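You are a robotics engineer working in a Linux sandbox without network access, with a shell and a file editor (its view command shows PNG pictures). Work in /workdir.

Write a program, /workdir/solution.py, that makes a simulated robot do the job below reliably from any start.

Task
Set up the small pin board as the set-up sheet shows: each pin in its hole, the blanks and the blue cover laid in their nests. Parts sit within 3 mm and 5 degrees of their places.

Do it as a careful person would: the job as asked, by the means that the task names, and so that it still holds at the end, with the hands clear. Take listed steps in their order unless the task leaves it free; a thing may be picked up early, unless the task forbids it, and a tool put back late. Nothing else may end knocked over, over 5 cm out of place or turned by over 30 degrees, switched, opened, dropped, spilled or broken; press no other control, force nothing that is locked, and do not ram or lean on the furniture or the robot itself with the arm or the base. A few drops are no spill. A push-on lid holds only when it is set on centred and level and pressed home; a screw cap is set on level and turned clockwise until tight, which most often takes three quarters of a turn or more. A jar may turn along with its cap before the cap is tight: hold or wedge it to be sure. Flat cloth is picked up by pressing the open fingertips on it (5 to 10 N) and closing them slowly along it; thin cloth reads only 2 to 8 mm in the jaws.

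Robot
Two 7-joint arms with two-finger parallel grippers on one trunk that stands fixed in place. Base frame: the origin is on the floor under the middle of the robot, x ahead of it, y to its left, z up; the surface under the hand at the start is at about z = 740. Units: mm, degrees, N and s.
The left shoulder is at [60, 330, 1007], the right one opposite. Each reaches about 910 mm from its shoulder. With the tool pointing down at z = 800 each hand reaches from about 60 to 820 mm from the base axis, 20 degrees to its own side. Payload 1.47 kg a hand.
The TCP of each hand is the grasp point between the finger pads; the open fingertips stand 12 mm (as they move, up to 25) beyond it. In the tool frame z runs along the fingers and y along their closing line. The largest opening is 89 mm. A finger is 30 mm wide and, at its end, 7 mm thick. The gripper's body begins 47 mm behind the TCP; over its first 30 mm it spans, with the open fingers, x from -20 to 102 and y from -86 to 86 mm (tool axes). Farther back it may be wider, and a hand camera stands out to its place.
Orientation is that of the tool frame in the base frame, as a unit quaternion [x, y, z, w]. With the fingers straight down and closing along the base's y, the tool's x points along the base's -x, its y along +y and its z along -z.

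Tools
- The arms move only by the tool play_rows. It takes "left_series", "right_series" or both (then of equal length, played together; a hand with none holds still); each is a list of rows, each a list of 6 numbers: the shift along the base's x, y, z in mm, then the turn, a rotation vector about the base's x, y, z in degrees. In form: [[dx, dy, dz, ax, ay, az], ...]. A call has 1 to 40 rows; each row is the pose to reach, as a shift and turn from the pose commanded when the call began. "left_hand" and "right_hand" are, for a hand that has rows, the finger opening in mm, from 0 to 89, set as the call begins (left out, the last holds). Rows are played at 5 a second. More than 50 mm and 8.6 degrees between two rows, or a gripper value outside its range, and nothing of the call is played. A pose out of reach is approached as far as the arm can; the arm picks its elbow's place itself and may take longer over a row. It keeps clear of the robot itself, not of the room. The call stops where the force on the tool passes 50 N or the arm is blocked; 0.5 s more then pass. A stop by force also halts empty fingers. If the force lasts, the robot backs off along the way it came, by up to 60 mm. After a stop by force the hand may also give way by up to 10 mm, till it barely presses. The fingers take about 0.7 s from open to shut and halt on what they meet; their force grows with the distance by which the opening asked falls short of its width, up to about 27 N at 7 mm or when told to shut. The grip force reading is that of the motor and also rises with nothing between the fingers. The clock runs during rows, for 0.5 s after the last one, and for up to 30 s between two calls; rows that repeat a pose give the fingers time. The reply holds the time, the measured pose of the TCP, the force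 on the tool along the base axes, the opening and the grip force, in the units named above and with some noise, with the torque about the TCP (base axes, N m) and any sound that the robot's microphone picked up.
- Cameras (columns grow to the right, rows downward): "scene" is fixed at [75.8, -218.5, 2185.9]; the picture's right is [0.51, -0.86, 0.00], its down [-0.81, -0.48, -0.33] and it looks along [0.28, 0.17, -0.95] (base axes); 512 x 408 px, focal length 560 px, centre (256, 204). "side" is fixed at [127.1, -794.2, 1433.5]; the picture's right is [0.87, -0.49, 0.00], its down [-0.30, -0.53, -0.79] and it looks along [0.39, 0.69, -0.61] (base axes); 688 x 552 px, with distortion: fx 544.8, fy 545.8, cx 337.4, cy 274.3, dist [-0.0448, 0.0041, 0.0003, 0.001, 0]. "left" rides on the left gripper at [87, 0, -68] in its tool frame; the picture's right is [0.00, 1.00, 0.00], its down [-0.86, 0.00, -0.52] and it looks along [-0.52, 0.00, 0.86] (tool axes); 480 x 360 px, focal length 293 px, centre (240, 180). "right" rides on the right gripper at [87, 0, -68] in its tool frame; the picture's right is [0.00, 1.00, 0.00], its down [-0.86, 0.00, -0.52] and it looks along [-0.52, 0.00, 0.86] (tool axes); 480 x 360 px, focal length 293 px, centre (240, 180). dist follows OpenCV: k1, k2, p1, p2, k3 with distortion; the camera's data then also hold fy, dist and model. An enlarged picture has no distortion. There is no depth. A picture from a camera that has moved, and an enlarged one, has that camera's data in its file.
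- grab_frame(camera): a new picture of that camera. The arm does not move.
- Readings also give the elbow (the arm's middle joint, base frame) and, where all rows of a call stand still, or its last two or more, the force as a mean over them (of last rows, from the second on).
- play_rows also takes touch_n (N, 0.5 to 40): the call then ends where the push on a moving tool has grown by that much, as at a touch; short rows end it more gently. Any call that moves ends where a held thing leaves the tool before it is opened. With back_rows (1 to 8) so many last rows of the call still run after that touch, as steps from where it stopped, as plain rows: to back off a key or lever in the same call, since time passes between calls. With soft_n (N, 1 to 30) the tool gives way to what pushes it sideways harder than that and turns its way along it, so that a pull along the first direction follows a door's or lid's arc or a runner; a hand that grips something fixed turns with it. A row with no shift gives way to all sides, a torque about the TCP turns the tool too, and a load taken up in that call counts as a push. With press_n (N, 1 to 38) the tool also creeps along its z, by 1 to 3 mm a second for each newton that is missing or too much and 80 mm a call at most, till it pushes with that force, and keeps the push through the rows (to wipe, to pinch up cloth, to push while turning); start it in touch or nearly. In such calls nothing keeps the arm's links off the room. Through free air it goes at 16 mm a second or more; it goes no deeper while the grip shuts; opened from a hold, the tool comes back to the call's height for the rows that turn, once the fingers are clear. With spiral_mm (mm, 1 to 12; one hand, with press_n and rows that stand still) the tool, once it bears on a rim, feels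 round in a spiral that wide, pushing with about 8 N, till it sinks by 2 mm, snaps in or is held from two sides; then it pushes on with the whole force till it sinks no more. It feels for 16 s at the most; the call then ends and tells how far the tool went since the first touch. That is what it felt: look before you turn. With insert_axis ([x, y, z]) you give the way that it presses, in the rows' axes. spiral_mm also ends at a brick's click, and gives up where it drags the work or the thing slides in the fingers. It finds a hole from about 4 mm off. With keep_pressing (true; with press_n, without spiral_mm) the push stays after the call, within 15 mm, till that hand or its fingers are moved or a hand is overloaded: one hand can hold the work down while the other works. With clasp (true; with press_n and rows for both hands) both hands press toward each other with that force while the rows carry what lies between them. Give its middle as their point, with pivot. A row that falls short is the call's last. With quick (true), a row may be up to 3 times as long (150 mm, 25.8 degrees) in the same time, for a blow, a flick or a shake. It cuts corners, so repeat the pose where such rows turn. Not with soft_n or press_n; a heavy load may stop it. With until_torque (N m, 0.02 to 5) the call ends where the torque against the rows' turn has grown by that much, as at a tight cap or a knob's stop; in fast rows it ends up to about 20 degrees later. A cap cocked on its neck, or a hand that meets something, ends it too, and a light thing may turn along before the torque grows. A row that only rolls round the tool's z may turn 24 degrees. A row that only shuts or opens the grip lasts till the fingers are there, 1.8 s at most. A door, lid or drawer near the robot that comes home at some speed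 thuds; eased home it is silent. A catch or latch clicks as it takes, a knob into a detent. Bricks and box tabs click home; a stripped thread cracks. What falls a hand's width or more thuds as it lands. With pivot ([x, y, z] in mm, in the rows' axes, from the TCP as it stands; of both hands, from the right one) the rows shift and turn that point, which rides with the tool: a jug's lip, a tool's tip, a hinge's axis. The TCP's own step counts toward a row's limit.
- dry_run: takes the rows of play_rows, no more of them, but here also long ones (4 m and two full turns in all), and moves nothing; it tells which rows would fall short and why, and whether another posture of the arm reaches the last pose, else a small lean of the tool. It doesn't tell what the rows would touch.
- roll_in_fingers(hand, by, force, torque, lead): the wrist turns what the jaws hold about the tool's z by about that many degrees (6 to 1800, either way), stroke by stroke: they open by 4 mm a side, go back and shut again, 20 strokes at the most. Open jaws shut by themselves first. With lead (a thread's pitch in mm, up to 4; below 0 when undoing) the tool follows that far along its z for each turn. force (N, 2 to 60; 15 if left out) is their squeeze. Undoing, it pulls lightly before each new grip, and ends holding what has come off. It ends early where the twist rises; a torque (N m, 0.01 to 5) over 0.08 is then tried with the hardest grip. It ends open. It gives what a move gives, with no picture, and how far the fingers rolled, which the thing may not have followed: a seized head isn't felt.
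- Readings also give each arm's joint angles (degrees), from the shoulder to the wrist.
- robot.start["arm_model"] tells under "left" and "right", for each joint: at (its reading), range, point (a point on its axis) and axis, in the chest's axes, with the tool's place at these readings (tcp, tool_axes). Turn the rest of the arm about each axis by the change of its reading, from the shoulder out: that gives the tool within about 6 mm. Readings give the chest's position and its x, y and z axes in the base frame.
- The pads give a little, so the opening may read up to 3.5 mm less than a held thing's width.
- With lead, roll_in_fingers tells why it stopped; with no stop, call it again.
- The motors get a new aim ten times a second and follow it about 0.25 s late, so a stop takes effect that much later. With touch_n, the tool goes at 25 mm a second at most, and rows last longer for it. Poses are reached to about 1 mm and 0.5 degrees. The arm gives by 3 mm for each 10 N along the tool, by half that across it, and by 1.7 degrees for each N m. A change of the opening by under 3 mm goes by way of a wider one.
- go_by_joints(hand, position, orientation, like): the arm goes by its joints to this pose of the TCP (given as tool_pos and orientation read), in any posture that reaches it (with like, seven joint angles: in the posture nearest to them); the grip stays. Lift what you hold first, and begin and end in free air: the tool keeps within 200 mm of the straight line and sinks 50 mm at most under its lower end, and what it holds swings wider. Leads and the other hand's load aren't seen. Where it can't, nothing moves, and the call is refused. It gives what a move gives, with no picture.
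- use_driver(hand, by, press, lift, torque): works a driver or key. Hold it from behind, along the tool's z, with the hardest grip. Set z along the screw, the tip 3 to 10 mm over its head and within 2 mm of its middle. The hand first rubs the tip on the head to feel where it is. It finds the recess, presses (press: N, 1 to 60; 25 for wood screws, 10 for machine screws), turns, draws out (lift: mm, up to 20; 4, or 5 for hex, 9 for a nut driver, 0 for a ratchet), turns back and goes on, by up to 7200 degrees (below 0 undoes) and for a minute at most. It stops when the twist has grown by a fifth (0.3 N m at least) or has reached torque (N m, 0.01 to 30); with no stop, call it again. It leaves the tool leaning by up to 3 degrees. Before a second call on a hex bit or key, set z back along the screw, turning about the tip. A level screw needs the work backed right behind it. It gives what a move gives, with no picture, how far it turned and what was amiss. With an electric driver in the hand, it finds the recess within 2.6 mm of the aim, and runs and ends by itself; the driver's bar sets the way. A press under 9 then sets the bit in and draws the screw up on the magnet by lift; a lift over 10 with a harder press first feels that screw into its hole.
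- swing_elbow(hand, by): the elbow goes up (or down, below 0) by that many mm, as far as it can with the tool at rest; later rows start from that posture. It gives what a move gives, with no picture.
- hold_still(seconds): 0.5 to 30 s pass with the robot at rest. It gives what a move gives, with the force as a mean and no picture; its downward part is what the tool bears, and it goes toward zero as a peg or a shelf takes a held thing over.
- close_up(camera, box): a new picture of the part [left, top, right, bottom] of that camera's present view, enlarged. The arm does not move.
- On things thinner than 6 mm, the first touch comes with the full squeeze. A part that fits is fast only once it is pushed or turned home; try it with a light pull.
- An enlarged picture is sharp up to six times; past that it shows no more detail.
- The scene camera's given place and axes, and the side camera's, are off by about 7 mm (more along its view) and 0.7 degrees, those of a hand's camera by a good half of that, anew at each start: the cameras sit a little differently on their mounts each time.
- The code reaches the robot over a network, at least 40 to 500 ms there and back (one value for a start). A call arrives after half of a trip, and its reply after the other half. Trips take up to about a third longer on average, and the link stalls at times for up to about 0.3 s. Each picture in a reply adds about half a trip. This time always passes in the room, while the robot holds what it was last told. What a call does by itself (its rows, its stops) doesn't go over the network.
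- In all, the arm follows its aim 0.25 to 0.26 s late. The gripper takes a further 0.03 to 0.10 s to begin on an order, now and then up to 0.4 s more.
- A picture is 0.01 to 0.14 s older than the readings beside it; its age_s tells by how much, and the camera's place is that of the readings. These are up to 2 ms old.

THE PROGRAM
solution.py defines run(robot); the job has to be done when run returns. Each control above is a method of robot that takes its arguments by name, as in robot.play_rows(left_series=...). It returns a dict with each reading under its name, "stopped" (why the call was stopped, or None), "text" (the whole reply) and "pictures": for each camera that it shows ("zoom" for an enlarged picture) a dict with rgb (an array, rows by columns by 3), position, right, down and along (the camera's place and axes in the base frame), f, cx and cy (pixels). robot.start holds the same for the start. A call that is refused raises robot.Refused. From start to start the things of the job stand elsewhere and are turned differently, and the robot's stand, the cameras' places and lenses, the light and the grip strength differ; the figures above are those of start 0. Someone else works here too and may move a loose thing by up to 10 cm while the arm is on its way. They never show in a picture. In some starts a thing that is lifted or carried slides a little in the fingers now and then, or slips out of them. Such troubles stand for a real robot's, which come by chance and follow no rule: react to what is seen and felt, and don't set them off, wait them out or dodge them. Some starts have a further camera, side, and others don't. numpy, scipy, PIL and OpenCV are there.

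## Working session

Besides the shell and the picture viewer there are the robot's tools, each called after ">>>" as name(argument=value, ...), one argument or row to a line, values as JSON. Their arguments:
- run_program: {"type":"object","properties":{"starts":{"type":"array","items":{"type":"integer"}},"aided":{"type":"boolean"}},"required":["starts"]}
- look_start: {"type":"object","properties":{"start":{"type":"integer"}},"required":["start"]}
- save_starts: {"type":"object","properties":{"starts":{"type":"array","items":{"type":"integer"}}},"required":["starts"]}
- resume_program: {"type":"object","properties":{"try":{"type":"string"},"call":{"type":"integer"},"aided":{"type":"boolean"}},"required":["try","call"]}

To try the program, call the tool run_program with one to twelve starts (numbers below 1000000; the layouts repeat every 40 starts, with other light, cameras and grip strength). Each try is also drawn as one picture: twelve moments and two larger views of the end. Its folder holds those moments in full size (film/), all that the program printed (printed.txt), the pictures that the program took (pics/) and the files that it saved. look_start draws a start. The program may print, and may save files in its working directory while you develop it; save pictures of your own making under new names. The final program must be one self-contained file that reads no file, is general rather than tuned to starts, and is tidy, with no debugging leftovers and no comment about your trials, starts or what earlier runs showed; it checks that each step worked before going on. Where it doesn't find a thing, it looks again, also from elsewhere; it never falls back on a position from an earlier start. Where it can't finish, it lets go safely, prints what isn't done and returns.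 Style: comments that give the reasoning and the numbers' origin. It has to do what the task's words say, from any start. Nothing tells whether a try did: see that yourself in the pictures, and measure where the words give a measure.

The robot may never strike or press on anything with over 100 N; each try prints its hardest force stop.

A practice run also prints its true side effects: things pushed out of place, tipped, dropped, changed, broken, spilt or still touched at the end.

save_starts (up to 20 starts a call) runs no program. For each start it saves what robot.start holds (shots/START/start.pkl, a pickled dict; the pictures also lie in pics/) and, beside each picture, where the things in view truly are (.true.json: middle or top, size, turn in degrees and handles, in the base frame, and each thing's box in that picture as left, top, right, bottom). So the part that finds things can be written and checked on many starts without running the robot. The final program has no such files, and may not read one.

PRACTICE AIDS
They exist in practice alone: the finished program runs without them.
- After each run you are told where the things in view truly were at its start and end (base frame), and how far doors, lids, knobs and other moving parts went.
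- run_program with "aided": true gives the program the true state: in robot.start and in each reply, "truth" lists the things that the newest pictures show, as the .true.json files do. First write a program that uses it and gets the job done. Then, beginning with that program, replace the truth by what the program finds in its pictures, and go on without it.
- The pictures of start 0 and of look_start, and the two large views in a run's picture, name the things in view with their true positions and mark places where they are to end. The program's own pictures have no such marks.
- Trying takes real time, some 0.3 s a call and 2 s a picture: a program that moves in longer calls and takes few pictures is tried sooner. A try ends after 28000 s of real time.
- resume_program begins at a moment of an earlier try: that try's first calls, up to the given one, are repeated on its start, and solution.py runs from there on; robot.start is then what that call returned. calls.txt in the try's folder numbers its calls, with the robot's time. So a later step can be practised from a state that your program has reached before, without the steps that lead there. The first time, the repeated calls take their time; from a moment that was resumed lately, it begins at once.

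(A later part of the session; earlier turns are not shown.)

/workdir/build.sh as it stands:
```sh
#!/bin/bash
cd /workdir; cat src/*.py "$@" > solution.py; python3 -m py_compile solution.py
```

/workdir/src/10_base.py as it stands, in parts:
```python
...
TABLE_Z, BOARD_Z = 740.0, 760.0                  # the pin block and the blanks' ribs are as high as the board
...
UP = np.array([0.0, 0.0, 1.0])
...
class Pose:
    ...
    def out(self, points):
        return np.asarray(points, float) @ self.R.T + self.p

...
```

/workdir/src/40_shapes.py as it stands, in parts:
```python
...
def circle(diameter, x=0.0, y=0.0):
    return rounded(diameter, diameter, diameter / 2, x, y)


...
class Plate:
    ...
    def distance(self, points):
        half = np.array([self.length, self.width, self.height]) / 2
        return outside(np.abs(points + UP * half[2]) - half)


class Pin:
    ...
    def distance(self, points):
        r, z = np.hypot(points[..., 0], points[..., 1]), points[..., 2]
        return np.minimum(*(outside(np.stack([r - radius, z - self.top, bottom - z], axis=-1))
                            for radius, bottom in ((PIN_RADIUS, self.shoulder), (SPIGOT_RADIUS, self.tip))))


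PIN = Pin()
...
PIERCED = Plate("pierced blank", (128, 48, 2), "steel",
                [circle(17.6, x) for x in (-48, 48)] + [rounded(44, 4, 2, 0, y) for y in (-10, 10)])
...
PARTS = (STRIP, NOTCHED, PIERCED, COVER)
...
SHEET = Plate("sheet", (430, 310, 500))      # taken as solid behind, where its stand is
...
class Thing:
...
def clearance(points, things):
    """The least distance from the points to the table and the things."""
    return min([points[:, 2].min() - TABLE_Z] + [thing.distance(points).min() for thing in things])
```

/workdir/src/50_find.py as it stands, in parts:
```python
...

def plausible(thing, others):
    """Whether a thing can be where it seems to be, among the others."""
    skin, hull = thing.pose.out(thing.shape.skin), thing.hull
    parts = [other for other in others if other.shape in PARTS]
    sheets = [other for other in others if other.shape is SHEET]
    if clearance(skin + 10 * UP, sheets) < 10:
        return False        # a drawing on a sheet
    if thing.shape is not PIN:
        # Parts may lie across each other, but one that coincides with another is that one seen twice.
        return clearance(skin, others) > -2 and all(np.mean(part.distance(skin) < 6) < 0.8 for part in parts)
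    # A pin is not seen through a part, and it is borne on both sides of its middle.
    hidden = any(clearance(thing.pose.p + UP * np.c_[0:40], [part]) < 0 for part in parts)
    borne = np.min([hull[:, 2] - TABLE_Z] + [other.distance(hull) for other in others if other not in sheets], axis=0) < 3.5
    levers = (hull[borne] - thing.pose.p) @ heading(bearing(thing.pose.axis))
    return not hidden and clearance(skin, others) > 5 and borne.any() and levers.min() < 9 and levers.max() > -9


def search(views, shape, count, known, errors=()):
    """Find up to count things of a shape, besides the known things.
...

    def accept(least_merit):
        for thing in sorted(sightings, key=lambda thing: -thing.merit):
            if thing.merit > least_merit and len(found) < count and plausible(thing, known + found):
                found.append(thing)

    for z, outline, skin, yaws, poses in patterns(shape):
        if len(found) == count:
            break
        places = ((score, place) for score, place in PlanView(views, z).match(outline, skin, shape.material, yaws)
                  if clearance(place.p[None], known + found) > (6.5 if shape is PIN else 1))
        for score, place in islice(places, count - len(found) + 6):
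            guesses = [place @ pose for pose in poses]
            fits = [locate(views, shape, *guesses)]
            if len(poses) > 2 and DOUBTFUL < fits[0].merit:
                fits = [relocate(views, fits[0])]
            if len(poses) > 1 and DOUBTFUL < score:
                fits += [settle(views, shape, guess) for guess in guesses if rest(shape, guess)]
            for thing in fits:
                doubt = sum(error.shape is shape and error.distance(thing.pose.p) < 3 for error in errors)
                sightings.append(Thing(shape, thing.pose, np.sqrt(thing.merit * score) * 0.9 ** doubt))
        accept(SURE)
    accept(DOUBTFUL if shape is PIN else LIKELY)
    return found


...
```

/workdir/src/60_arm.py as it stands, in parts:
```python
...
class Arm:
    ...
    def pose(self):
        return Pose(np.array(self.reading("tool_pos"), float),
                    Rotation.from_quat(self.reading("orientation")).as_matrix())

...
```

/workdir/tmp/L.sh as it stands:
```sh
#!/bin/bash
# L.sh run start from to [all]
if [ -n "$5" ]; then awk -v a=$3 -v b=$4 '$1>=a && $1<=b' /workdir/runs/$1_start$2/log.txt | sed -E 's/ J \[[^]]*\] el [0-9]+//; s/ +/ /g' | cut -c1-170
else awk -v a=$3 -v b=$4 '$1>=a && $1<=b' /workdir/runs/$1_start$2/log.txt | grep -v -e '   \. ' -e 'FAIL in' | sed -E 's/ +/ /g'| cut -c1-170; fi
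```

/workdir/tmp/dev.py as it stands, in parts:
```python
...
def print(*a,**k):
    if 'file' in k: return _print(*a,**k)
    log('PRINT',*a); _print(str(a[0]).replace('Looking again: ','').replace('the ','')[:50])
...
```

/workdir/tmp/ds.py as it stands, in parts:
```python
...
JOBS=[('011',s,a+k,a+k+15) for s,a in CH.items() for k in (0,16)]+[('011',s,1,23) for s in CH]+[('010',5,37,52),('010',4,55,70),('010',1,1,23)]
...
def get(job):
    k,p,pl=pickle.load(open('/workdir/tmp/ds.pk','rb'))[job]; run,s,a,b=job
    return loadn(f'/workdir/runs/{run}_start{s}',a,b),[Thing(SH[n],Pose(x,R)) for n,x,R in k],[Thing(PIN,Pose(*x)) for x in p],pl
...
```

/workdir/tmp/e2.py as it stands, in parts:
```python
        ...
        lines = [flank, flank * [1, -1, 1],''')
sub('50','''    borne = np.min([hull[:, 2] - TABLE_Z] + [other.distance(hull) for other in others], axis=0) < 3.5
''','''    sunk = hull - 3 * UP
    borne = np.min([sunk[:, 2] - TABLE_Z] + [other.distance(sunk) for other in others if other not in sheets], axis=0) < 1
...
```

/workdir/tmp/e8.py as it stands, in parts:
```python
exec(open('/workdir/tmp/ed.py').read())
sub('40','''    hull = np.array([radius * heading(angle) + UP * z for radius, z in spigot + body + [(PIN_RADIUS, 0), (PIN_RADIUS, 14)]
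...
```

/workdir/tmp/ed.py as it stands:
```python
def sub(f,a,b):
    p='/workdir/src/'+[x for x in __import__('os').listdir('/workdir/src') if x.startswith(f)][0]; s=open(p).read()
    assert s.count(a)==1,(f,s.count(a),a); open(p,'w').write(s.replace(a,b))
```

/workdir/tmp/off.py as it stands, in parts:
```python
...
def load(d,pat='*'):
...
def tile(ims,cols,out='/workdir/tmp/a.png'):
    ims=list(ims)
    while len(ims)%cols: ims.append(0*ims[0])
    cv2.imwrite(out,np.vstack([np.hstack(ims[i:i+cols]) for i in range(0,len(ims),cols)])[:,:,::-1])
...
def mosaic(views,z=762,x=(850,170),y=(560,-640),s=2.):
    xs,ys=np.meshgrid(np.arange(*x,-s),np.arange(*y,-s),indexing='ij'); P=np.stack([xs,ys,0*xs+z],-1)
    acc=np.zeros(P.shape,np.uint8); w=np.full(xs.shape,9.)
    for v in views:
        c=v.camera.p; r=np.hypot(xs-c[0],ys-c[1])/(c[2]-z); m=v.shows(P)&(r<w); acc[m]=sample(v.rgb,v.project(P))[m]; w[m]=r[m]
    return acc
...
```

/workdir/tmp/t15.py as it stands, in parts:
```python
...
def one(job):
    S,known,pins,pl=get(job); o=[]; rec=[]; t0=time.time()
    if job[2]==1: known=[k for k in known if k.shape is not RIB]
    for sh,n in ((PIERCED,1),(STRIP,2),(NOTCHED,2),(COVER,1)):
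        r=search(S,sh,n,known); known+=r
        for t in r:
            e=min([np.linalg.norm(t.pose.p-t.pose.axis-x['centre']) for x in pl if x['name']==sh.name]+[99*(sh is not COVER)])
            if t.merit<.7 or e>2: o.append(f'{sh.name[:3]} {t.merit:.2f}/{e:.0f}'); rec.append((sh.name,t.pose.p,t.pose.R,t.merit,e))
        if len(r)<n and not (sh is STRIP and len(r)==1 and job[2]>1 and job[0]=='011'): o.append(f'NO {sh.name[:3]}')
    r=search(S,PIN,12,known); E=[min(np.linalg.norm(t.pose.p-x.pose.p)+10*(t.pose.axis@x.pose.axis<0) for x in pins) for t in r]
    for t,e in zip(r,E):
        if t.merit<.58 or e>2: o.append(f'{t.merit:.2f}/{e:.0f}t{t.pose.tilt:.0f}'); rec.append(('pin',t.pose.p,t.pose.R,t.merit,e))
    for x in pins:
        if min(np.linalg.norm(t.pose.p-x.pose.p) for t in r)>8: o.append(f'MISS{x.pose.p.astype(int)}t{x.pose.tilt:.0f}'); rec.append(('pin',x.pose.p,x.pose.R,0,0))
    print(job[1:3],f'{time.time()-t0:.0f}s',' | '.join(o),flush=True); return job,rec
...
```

```bash
cd /workdir && for i in $(seq 56); do [ -f tmp/t25.pk ] && break; sleep 10; done; ls -la tmp/t25.pk; cat tmp/t25.out; tmp/L.sh 014 57 600 690 | cut -c1-150; tmp/L.sh 014 29 105 135 | grep -v ' + ' | cut -c1-330; grep DRY runs/014_start29/log.txt | head -2
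```

```text
-rw-r--r-- 1 agent agent 1244572 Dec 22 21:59 tmp/t25.pk
616 inspect v 71 pin [590.9 245.1 748. ] tilt 90 yaw 161 m 0.87 moved [0.5 0. 0. ] err [-0.1 0.1 0. ] tilt 90/90
616 MOVE pin [590.9 245.1 748. ] tilt 90 yaw 161 m 0.87 -> pin laid on the board left cost 12.6 op 22.0 tilts 15 15 camz -0.3
624 inspect v 72 pin [591.1 245.3 748. ] tilt 90 yaw 161 m 0.84 moved [0.1 0.2 0. ] err [0.1 0.3 0. ] tilt 90/90
644 held v 73 m 0.65 slid [1.5 0. 5.2] [0.1 1.8 0.3] err [ 0.3 -0.1 0.3] tilt 92/91
656 inspect v 74 pin [444.9 -0.6 768. ] tilt 90 yaw 90 m 0.72 moved [ 0.7 -0.6 0. ] err [-0.1 -0.6 0. ] tilt 90/90
664 MOVE pin [444.9 -0.6 768. ] tilt 90 yaw 90 m 0.72 -> pin in G2 right cost 7.9 op 34.0 tilts 30 60 camz -0.5
670 inspect v 75 pin [444.8 -0.8 768. ] tilt 90 yaw 90 m 0.66 moved [-0.1 -0.2 0. ] err [-0.2 -0.8 0. ] tilt 90/90
678 PRINT Looking again: the fingers missed the pin
110 STOCK v 1 23 17 4 real 203
110 DRY left hand would fall short: row 14, 15, 16, 17, 18, 19, 20, 21, 22, 23, 24, 25, 26, 27, 28, 29 (row 14: joint 2, 7 at its end (1 is at the shoulder); short by 9.0
110 DRY left hand would fall short: row 14, 15, 16, 17, 18, 19, 20, 21, 22, 23, 24, 25, 26, 27, 28, 29 (row 14: joint 2, 7 at its end (1 is at the shoulder); short by 10.
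110 DRY left hand would fall short: row 14, 15, 16, 17, 18, 19, 20, 21, 22, 23 (row 14: joint 7 at its end (1 is at the shoulder); short by 8.0 mm and 93.0 degrees; anoth
110 DRY left hand would fall short: row 14, 15, 16, 17, 18, 19, 20, 21, 22, 23, 24, 25, 26, 27, 28, 29 (row 14: joint 2, 7 at its end (1 is at the shoulder); short by 9.0
110 DRY left hand would fall short: row 14, 15, 16, 17, 18, 19, 20, 21, 22, 23, 24 (row 14: joint 7 at its end (1 is at the shoulder); short by 6.0 mm and 86.0 degrees; a
110 DRY left hand would fall short: row 14, 15, 16, 17, 18, 19, 20, 21, 22 (row 14: joint 2, 7 at its end (1 is at the shoulder); short by 10.0 mm and 104.0 degrees; anot
110 MOVE pin [418.6 516. 771.5] tilt 0 yaw 0 m 0.74 -> pin in A6 left cost 0.3 op 34.0 tilts 0 0 camz 0.0
110 DRY left hand would fall short: row 14, 15, 16, 17, 18, 19, 20, 21, 22, 23, 24, 25, 26, 27, 28, 29 (row 14: joint 2, 7 at its end (1 is at the shoulder); short by 9.0 mm and 93.0 degrees; another posture of the arm reaches the last pose)
110 DRY left hand would fall short: row 14, 15, 16, 17, 18, 19, 20, 21, 22, 23, 24, 25, 26, 27, 28, 29 (row 14: joint 2, 7 at its end (1 is at the shoulder); short by 10.0 mm and 96.0 degrees; another posture of the arm reaches the last pose)
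```

```bash
cd /workdir && awk '$1>=668 && $1<=680' runs/014_start57/log.txt | sed -E 's/ +/ /g' | cut -c1-170; tmp/L.sh 014 57 680 900 | cut -c1-150 | head -20; awk '$1>=92 && $1<=125' runs/014_start29/log.txt | grep '   \. ' | sed -E 's/ +/ /g' | cut -c1-170; cat > tmp/t31.py <<'EOF'
import pickle,numpy as np
D=pickle.load(open('/workdir/tmp/t25.pk','rb'))
F=[]
for rec,ly in D:
    for n,(job,p,tilt) in enumerate(ly):
        r=[x for x in rec if x['n']==n and x['e']<3 and not x['flip'] and x['ok']]
        b=max(r,key=lambda x:x['like']*x['score'],default=None)
        if not b: print('NONE',job,p,round(tilt),[(round(x['e']),round(x['like'],2),x['ok'],x['flip']) for x in rec if x['n']==n and x['e']<20][:4]); continue
        if np.sqrt(b['like']*b['score'])<.6 or min(x['i'] for x in r)>4: print(job[1:3],p,round(tilt),'k',b['k'],'rank',b['i'],min(x['i'] for x in r),'s %.2f l %.2f'%(b['score'],b['like']))
    F+=[x for x in rec if x['e']>35 and x['ok']]
print(len(F))
for key in (lambda x:x['like'],lambda x:x['like']*x['score']):
    print()
    seen=set()
    for x in sorted(F,key=key)[::-1]:
        k=(x['job'][1],*(x['p'][:2]/30).round())
        if k in seen: continue
        seen.add(k)
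        if len(seen)>12: break
        print(x['job'][1:3],x['p'].round(),round(x['tilt']),'k',x['k'],'rank',x['i'],'s %.2f l %.2f part %.0f'%(x['score'],x['like'],x['part']))
EOF
python3 tmp/t31.py
```

```text
670 . r 23 {'right_hand': 80.0} [445.5 18.4 849.9] op 79.8 F [ 0.8 -0.1 0.7] J [ 20. 43. 42. 86. -41. 92. -19.] el 1195 
670 inspect v 75 pin [444.8 -0.8 768. ] tilt 90 yaw 90 m 0.66 moved [-0.1 -0.2 0. ] err [-0.2 -0.8 0. ] tilt 90/90
671 . r 2 {'right_hand': 34.0} [444.9 17.3 850.2] op 33.6 F [-0.4 -1. -0.4] J [ 20. 43. 42. 86. -41. 91. -19.] el 1196 
672 . r 2 {'touch_n': 6} [444.4 17.4 835.7] op 33.6 F [-0.8 -1. 0.2] J [ 20. 44. 41. 87. -42. 90. -18.] el 1190 
674 . r 3 {'touch_n': 6} [444.9 16.3 812.7] op 33.6 F [ 0.5 -0.3 -0.3] J [ 20. 45. 41. 88. -43. 87. -17.] el 1186 
675 . r 3 {'touch_n': 6} [445.2 18.1 791.6] op 33.6 F [-0.4 -0.1 -0.2] J [ 21. 47. 40. 88. -44. 85. -17.] el 1174 
676 . r 2 {} [444.9 17. 790.8] op 33.6 F [-0.4 -0.1 0. ] J [ 21. 47. 40. 88. -44. 85. -16.] el 1174 
678 . r 3 {'right_hand': 0.0} [444.9 17.1 790.8] op 0.2 F [ 0. 0.6 -0.2] J [ 21. 47. 40. 88. -44. 85. -16.] el 1174 
678 FAIL in transfer the fingers missed the pin
678 FAIL in advance the fingers missed the pin
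678 PRINT Looking again: the fingers missed the pin
680 . r 3 {'right_hand': 10.2} [444.9 17.1 790.8] op 10.0 F [-1.1 0.5 0.6] J [ 21. 47. 40. 88. -44. 85. -16.] el 1174 
724 STOCK v 76 91 17 9 real 1284
724 + pin [532.4 -0.3 768. ] tilt 90 yaw 75 m 0.54 err [-0.6 -0.3 0. ] tilt 90/90
724 + pin [613.2 313.9 768. ] tilt 90 yaw 89 m 0.45 err [ 24.2 153.9 -10. ] tilt 90/0
724 - pin [612.6 314.4 768. ] tilt 90 yaw 89 m 0.45
724 MOVE pin [532.4 -0.3 768. ] tilt 90 yaw 75 m 0.54 -> pin in G2 left cost 9.5 op 27.0 tilts 30 60 camz -0.5
750 inspect v 92 pin [532.4 -0.2 768. ] tilt 90 yaw 75 m 0.76 moved [-0. 0.1 0. ] err [-0.6 -0.2 0. ] tilt 90/90
760 PRINT Looking again: the pin slipped out of the fingers
804 STOCK v 93 108 17 9 real 1404
804 + pin [544.3 36.6 768. ] tilt 90 yaw 85 m 0.58 err [0.3 0.6 0. ] tilt 90/90
829 MOVE pin [544.3 36.6 768. ] tilt 90 yaw 85 m 0.58 -> pin in G2 left cost 9.4 op 34.0 tilts 45 45 camz 0.7
835 inspect v 109 pin [544.2 35.3 768. ] tilt 90 yaw 85 m 0.76 moved [-0.1 -1.3 0. ] err [ 0.2 -0.7 0. ] tilt 90/90
857 held v 110 m 0.76 slid [-0.7 0.2 1.2] [-0.1 -0.8 0.1] err [ 0.9 1.3 -0.8] tilt 1/1
870 inspect v 111 pin [461. -32.1 777.5] tilt 0 yaw 5 m 0.85 moved [ 0.2 -0.1 0. ] err [ 0. -0.1 -0.5] tilt 0/0
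870 SHOVE pin [613.2 313.9 768. ] tilt 90 yaw 89 m 0.45 left [-50. 0.8 0. ] [-25. 0.4 0. ]
92 . l 7 {'left_hand': 0.0} [ 360.4 368.9 1024.3] op 0.0 F [-0.8 -0.4 0.1] J [ 21. -50. -22. 148. -19. 69. 10.] el 1233 
95 . l 7 {'left_hand': 0.0} [ 360.2 521.9 1025.1] op 0.0 F [-0.4 -1.2 0.8] J [ 17. -46. -41. 138. -27. 68. -10.] el 1238 
100 . l 17 {} [457. 69.1 900.5] op 0.0 F [-0.9 -0.1 0.4] J [ 31. 5. 4. 123. -6. 52. 84.] el 1293 
105 . l 17 {} [457.2 69.8 899.1] op 0.0 F [ 0.1 -0.6 0.4] J [ 26. 2. 7. 127. 2. 45. -13.] el 1302 
110 . l 17 {} [457.6 69.7 901.2] op 0.0 F [-0.2 0.2 0.7] J [ 21. 6. 11. 121. 4. 54. -106.] el 1289 
(47, 48) [465. -87. 768.] 90 k 4 rank 0 0 s 0.68 l 0.37
(47, 48) [353. 149. 767.] 97 k 4 rank 1 1 s 0.61 l 0.52
(47, 48) [371. 166. 748.] 90 k 3 rank 1 1 s 0.44 l 0.28
(51, 76) [399. -53. 768.] 90 k 4 rank 0 0 s 0.68 l 0.41
(53, 47) [484. -37. 768.] 90 k 4 rank 0 0 s 0.63 l 0.45
(56, 47) [455. -83. 768.] 90 k 4 rank 0 0 s 0.65 l 0.39
(59, 51) [ 522. -165.  768.] 90 k 4 rank 2 2 s 0.63 l 0.50
(59, 51) [ 442. -164.  768.] 90 k 4 rank 1 1 s 0.65 l 0.51
(59, 51) [ 586. -229.  768.] 90 k 4 rank 3 3 s 0.60 l 0.59
(60, 47) [494. -61. 769.] 91 k 4 rank 2 2 s 0.57 l 0.31
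(60, 47) [ 570. -138.  768.] 90 k 4 rank 0 0 s 0.65 l 0.45
(60, 47) [ 471. -203.  768.] 90 k 4 rank 1 1 s 0.63 l 0.38
(5, 37) [461. -47. 768.] 90 k 4 rank 0 0 s 0.76 l 0.38
(12, 40) [ 564. -110.  768.] 90 k 4 rank 0 0 s 0.70 l 0.37
(7, 1) [359. 145. 767.] 80 k 4 rank 0 0 s 0.63 l 0.50
(17, 1) [418. 217. 763.] 50 k 4 rank 2 2 s 0.44 l 0.63
(23, 1) [528. 322. 748.] 90 k 3 rank 0 0 s 0.71 l 0.42
(29, 41) [ 551. -148.  768.] 90 k 4 rank 0 0 s 0.72 l 0.40
NONE ('014', 29, 58, 73) [ 545. -148.  768.] 90 [(1, np.float64(0.45), np.True_, np.True_), (1, np.float64(0.43), np.True_, np.True_), (4, np.float64(0.34), np.True_, np.False_)]
(32, 76) [ 467. -224.  768.] 90 k 4 rank 0 0 s 0.75 l 0.47
(32, 97) [345.  44. 768.] 90 k 4 rank 0 0 s 0.62 l 0.44
(57, 1) [418. 217. 763.] 50 k 4 rank 4 4 s 0.35 l 0.70
(57, 52) [418. 217. 763.] 50 k 5 rank 1 1 s 0.31 l 0.68
(57, 52) [595. 260. 748.] 90 k 3 rank 0 0 s 0.56 l 0.52
(57, 76) [418. 217. 763.] 50 k 5 rank 21 21 s 0.22 l 0.68
(57, 76) [533.   0. 768.] 90 k 4 rank 0 0 s 0.59 l 0.49
(57, 93) [418. 217. 763.] 50 k 5 rank 2 2 s 0.30 l 0.68
(57, 93) [544.  36. 768.] 90 k 4 rank 0 0 s 0.61 l 0.55
960

(32, 29) [ 800. -578.  750.] 69 k 5 rank 5 s 0.22 l 0.61 part 99
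(16, 1) [565. 282. 779.] 58 k 4 rank 3 s 0.44 l 0.52 part -0
(16, 1) [596. 284. 777.] 56 k 4 rank 2 s 0.45 l 0.51 part -1
(23, 1) [680. 297. 768.] 90 k 4 rank 2 s 0.45 l 0.47 part -1
(36, 25) [ 346. -584.  756.] 53 k 5 rank 17 s 0.24 l 0.46 part 89
(57, 1) [613. 314. 768.] 90 k 4 rank 1 s 0.44 l 0.46 part -1
(36, 25) [711. 160. 768.] 90 k 4 rank 5 s 0.46 l 0.46 part -1
(12, 40) [693. 311. 768.] 90 k 4 rank 6 s 0.45 l 0.46 part -1
(17, 1) [300. 612. 755.] 66 k 5 rank 5 s 0.24 l 0.46 part 99
(17, 1) [645. 315. 768.] 90 k 4 rank 0 s 0.46 l 0.46 part -1
(57, 52) [ 886. -498.  748.] 90 k 3 rank 17 s 0.24 l 0.46 part 99
(7, 1) [515. 264. 768.] 90 k 4 rank 5 s 0.46 l 0.45 part -1

(16, 1) [596. 284. 777.] 56 k 4 rank 2 s 0.45 l 0.51 part -1
(16, 1) [565. 282. 779.] 58 k 4 rank 3 s 0.44 l 0.52 part -0
(23, 1) [680. 297. 768.] 90 k 4 rank 2 s 0.45 l 0.47 part -1
(36, 25) [711. 160. 768.] 90 k 4 rank 5 s 0.46 l 0.46 part -1
(17, 1) [645. 315. 768.] 90 k 4 rank 0 s 0.46 l 0.46 part -1
(7, 1) [515. 264. 768.] 90 k 4 rank 5 s 0.46 l 0.45 part -1
(12, 40) [693. 311. 768.] 90 k 4 rank 6 s 0.45 l 0.46 part -1
(36, 25) [679. 172. 768.] 90 k 4 rank 3 s 0.47 l 0.44 part -1
(27, 48) [695. 216. 768.] 90 k 4 rank 5 s 0.46 l 0.44 part -1
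(57, 52) [645. 315. 768.] 90 k 4 rank 1 s 0.45 l 0.45 part -1
(57, 1) [613. 314. 768.] 90 k 4 rank 1 s 0.44 l 0.46 part -1
(4, 55) [609. 168. 768.] 90 k 4 rank 7 s 0.45 l 0.44 part -1
```

```bash
cd /workdir && cat > tmp/e9.py <<'EOF'
exec(open('/workdir/tmp/ed.py').read())
sub('50','''def plausible(thing, others):
    """Whether a thing can be where it seems to be, among the others."""
    skin, hull = thing.pose.out(thing.shape.skin), thing.hull
    parts = [other for other in others if other.shape in PARTS]
    sheets = [other for other in others if other.shape is SHEET]
    if clearance(skin + 10 * UP, sheets) < 10:
        return False        # a drawing on a sheet
''','''def on_a_sheet(points, things):
    """Whether what seems to be at these points is rather a sheet's edge, or a drawing on it."""
    return any(thing.distance(points + 10 * UP).min() < 15 for thing in things if thing.shape is SHEET)


def plausible(thing, others):
    """Whether a thing can be where it seems to be, among the others."""
    skin, hull = thing.pose.out(thing.shape.skin), thing.hull
    parts = [other for other in others if other.shape in PARTS]
    if on_a_sheet(skin, others):
        return False
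''')
sub('50','''    borne = np.min([hull[:, 2] - TABLE_Z] + [other.distance(hull) for other in others if other not in sheets], axis=0) < 3.5
''','''    borne = np.min([hull[:, 2] - TABLE_Z] + [other.distance(hull) for other in others], axis=0) < 3.5
''')
sub('50','''    def accept(least_merit):
''','''    def belief(thing):
        repeats = sum(error.shape is shape and error.distance(thing.pose.p) < 3 for error in errors)
        # The steel between the pierced blank's slots is as wide as a pin, and passes for one.
        on_a_part = shape is PIN and any(part.distance(thing.pose.p) < 20 for part in known if part.shape is PIERCED)
        return 0.9 ** repeats * (0.8 if on_a_part and thing.pose.tilt > 8 else 1)

    def accept(least_merit):
''')
sub('50','''                  if clearance(place.p[None], known + found) > (6.5 if shape is PIN else 1))
        for score, place in islice(places, count - len(found) + 6):''','''                  if clearance(place.p[None], known + found) > (6.5 if shape is PIN else 1) and not on_a_sheet(place.p, known))
        for score, place in islice(places, count - len(found) + 8):''')
sub('50','''            for thing in fits:
                doubt = sum(error.shape is shape and error.distance(thing.pose.p) < 3 for error in errors)
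                sightings.append(Thing(shape, thing.pose, np.sqrt(thing.merit * score) * 0.9 ** doubt))
''','''            sightings += [Thing(shape, thing.pose, np.sqrt(thing.merit * score) * belief(thing)) for thing in fits]
''')
EOF
python3 tmp/e9.py; cat > tmp/t32.py <<'EOF'
exec(open('/workdir/tmp/ds.py').read())
ims=[]
for job in [j for j in JOBS if j[1:3] in ((57,76),(32,29))]:
    S,known,pins,pl=get(job); im=mosaic(S,745,x=(950,150),y=(720,-760),s=2.2)
    for k in known:
        if k.shape is SHEET:
            for p in k.pose.out([(x,-155,0) for x in np.linspace(-215,215,30)]): cv2.circle(im,(int((720-p[1])/2.2),int((950-p[0])/2.2)),1,(255,0,0),-1)
    ims.append(im)
tile(ims,2)
EOF
python3 tmp/t32.py
```

```text
(no output)
```

View /workdir/tmp/a.png

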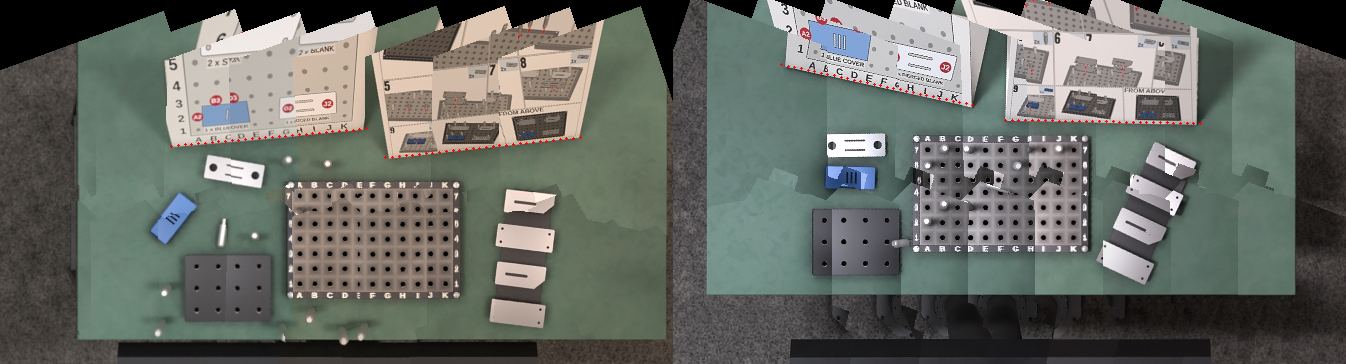

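```bash
cd /workdir && cat > tmp/e9.py <<'EOF'
exec(open('/workdir/tmp/ed.py').read())
sub('50','''    """Whether what seems to be at these points is rather a sheet's edge, or a drawing on it."""
    return any(thing.distance(points + 10 * UP).min() < 15 for thing in things if thing.shape is SHEET)
''','''    """Whether what seems to be at these points is rather a sheet's edge, or a drawing on it.

    Near the table the margin is narrow, as a pin may have rolled right up to the sheet.
    """
    margin = np.minimum(0.7 * (points[..., 2] - TABLE_Z), 20)
    return any((thing.distance(points) < margin).any() for thing in things if thing.shape is SHEET)
''')
EOF
python3 tmp/e9.py; python3 - <<'EOF'
s=open('/workdir/tmp/t15.py').read()
s=s.replace("r=search(S,PIN,12,known)","r=search(S,PIN,11,known)").replace("t.merit<.58","t.merit<.5").replace("t.merit<.7","t.merit<.6")
open('/workdir/tmp/t15.py','w').write(s)
EOF
python3 -c "
exec(open('/workdir/tmp/ds.py').read()); print([(i,j[1:3]) for i,j in enumerate(JOBS) if j[1] in (57,17,29,16)])"; ./build.sh tmp/dev.py; (nohup python3 tmp/t15.py 0 4 14 39 40 49 60 61 62 63 > tmp/t15.out 2>&1 &)
```

```text
[(39, (16, 1)), (40, (17, 1)), (48, (29, 41)), (49, (29, 58)), (60, (57, 1)), (61, (57, 52)), (62, (57, 76)), (63, (57, 93))]
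```

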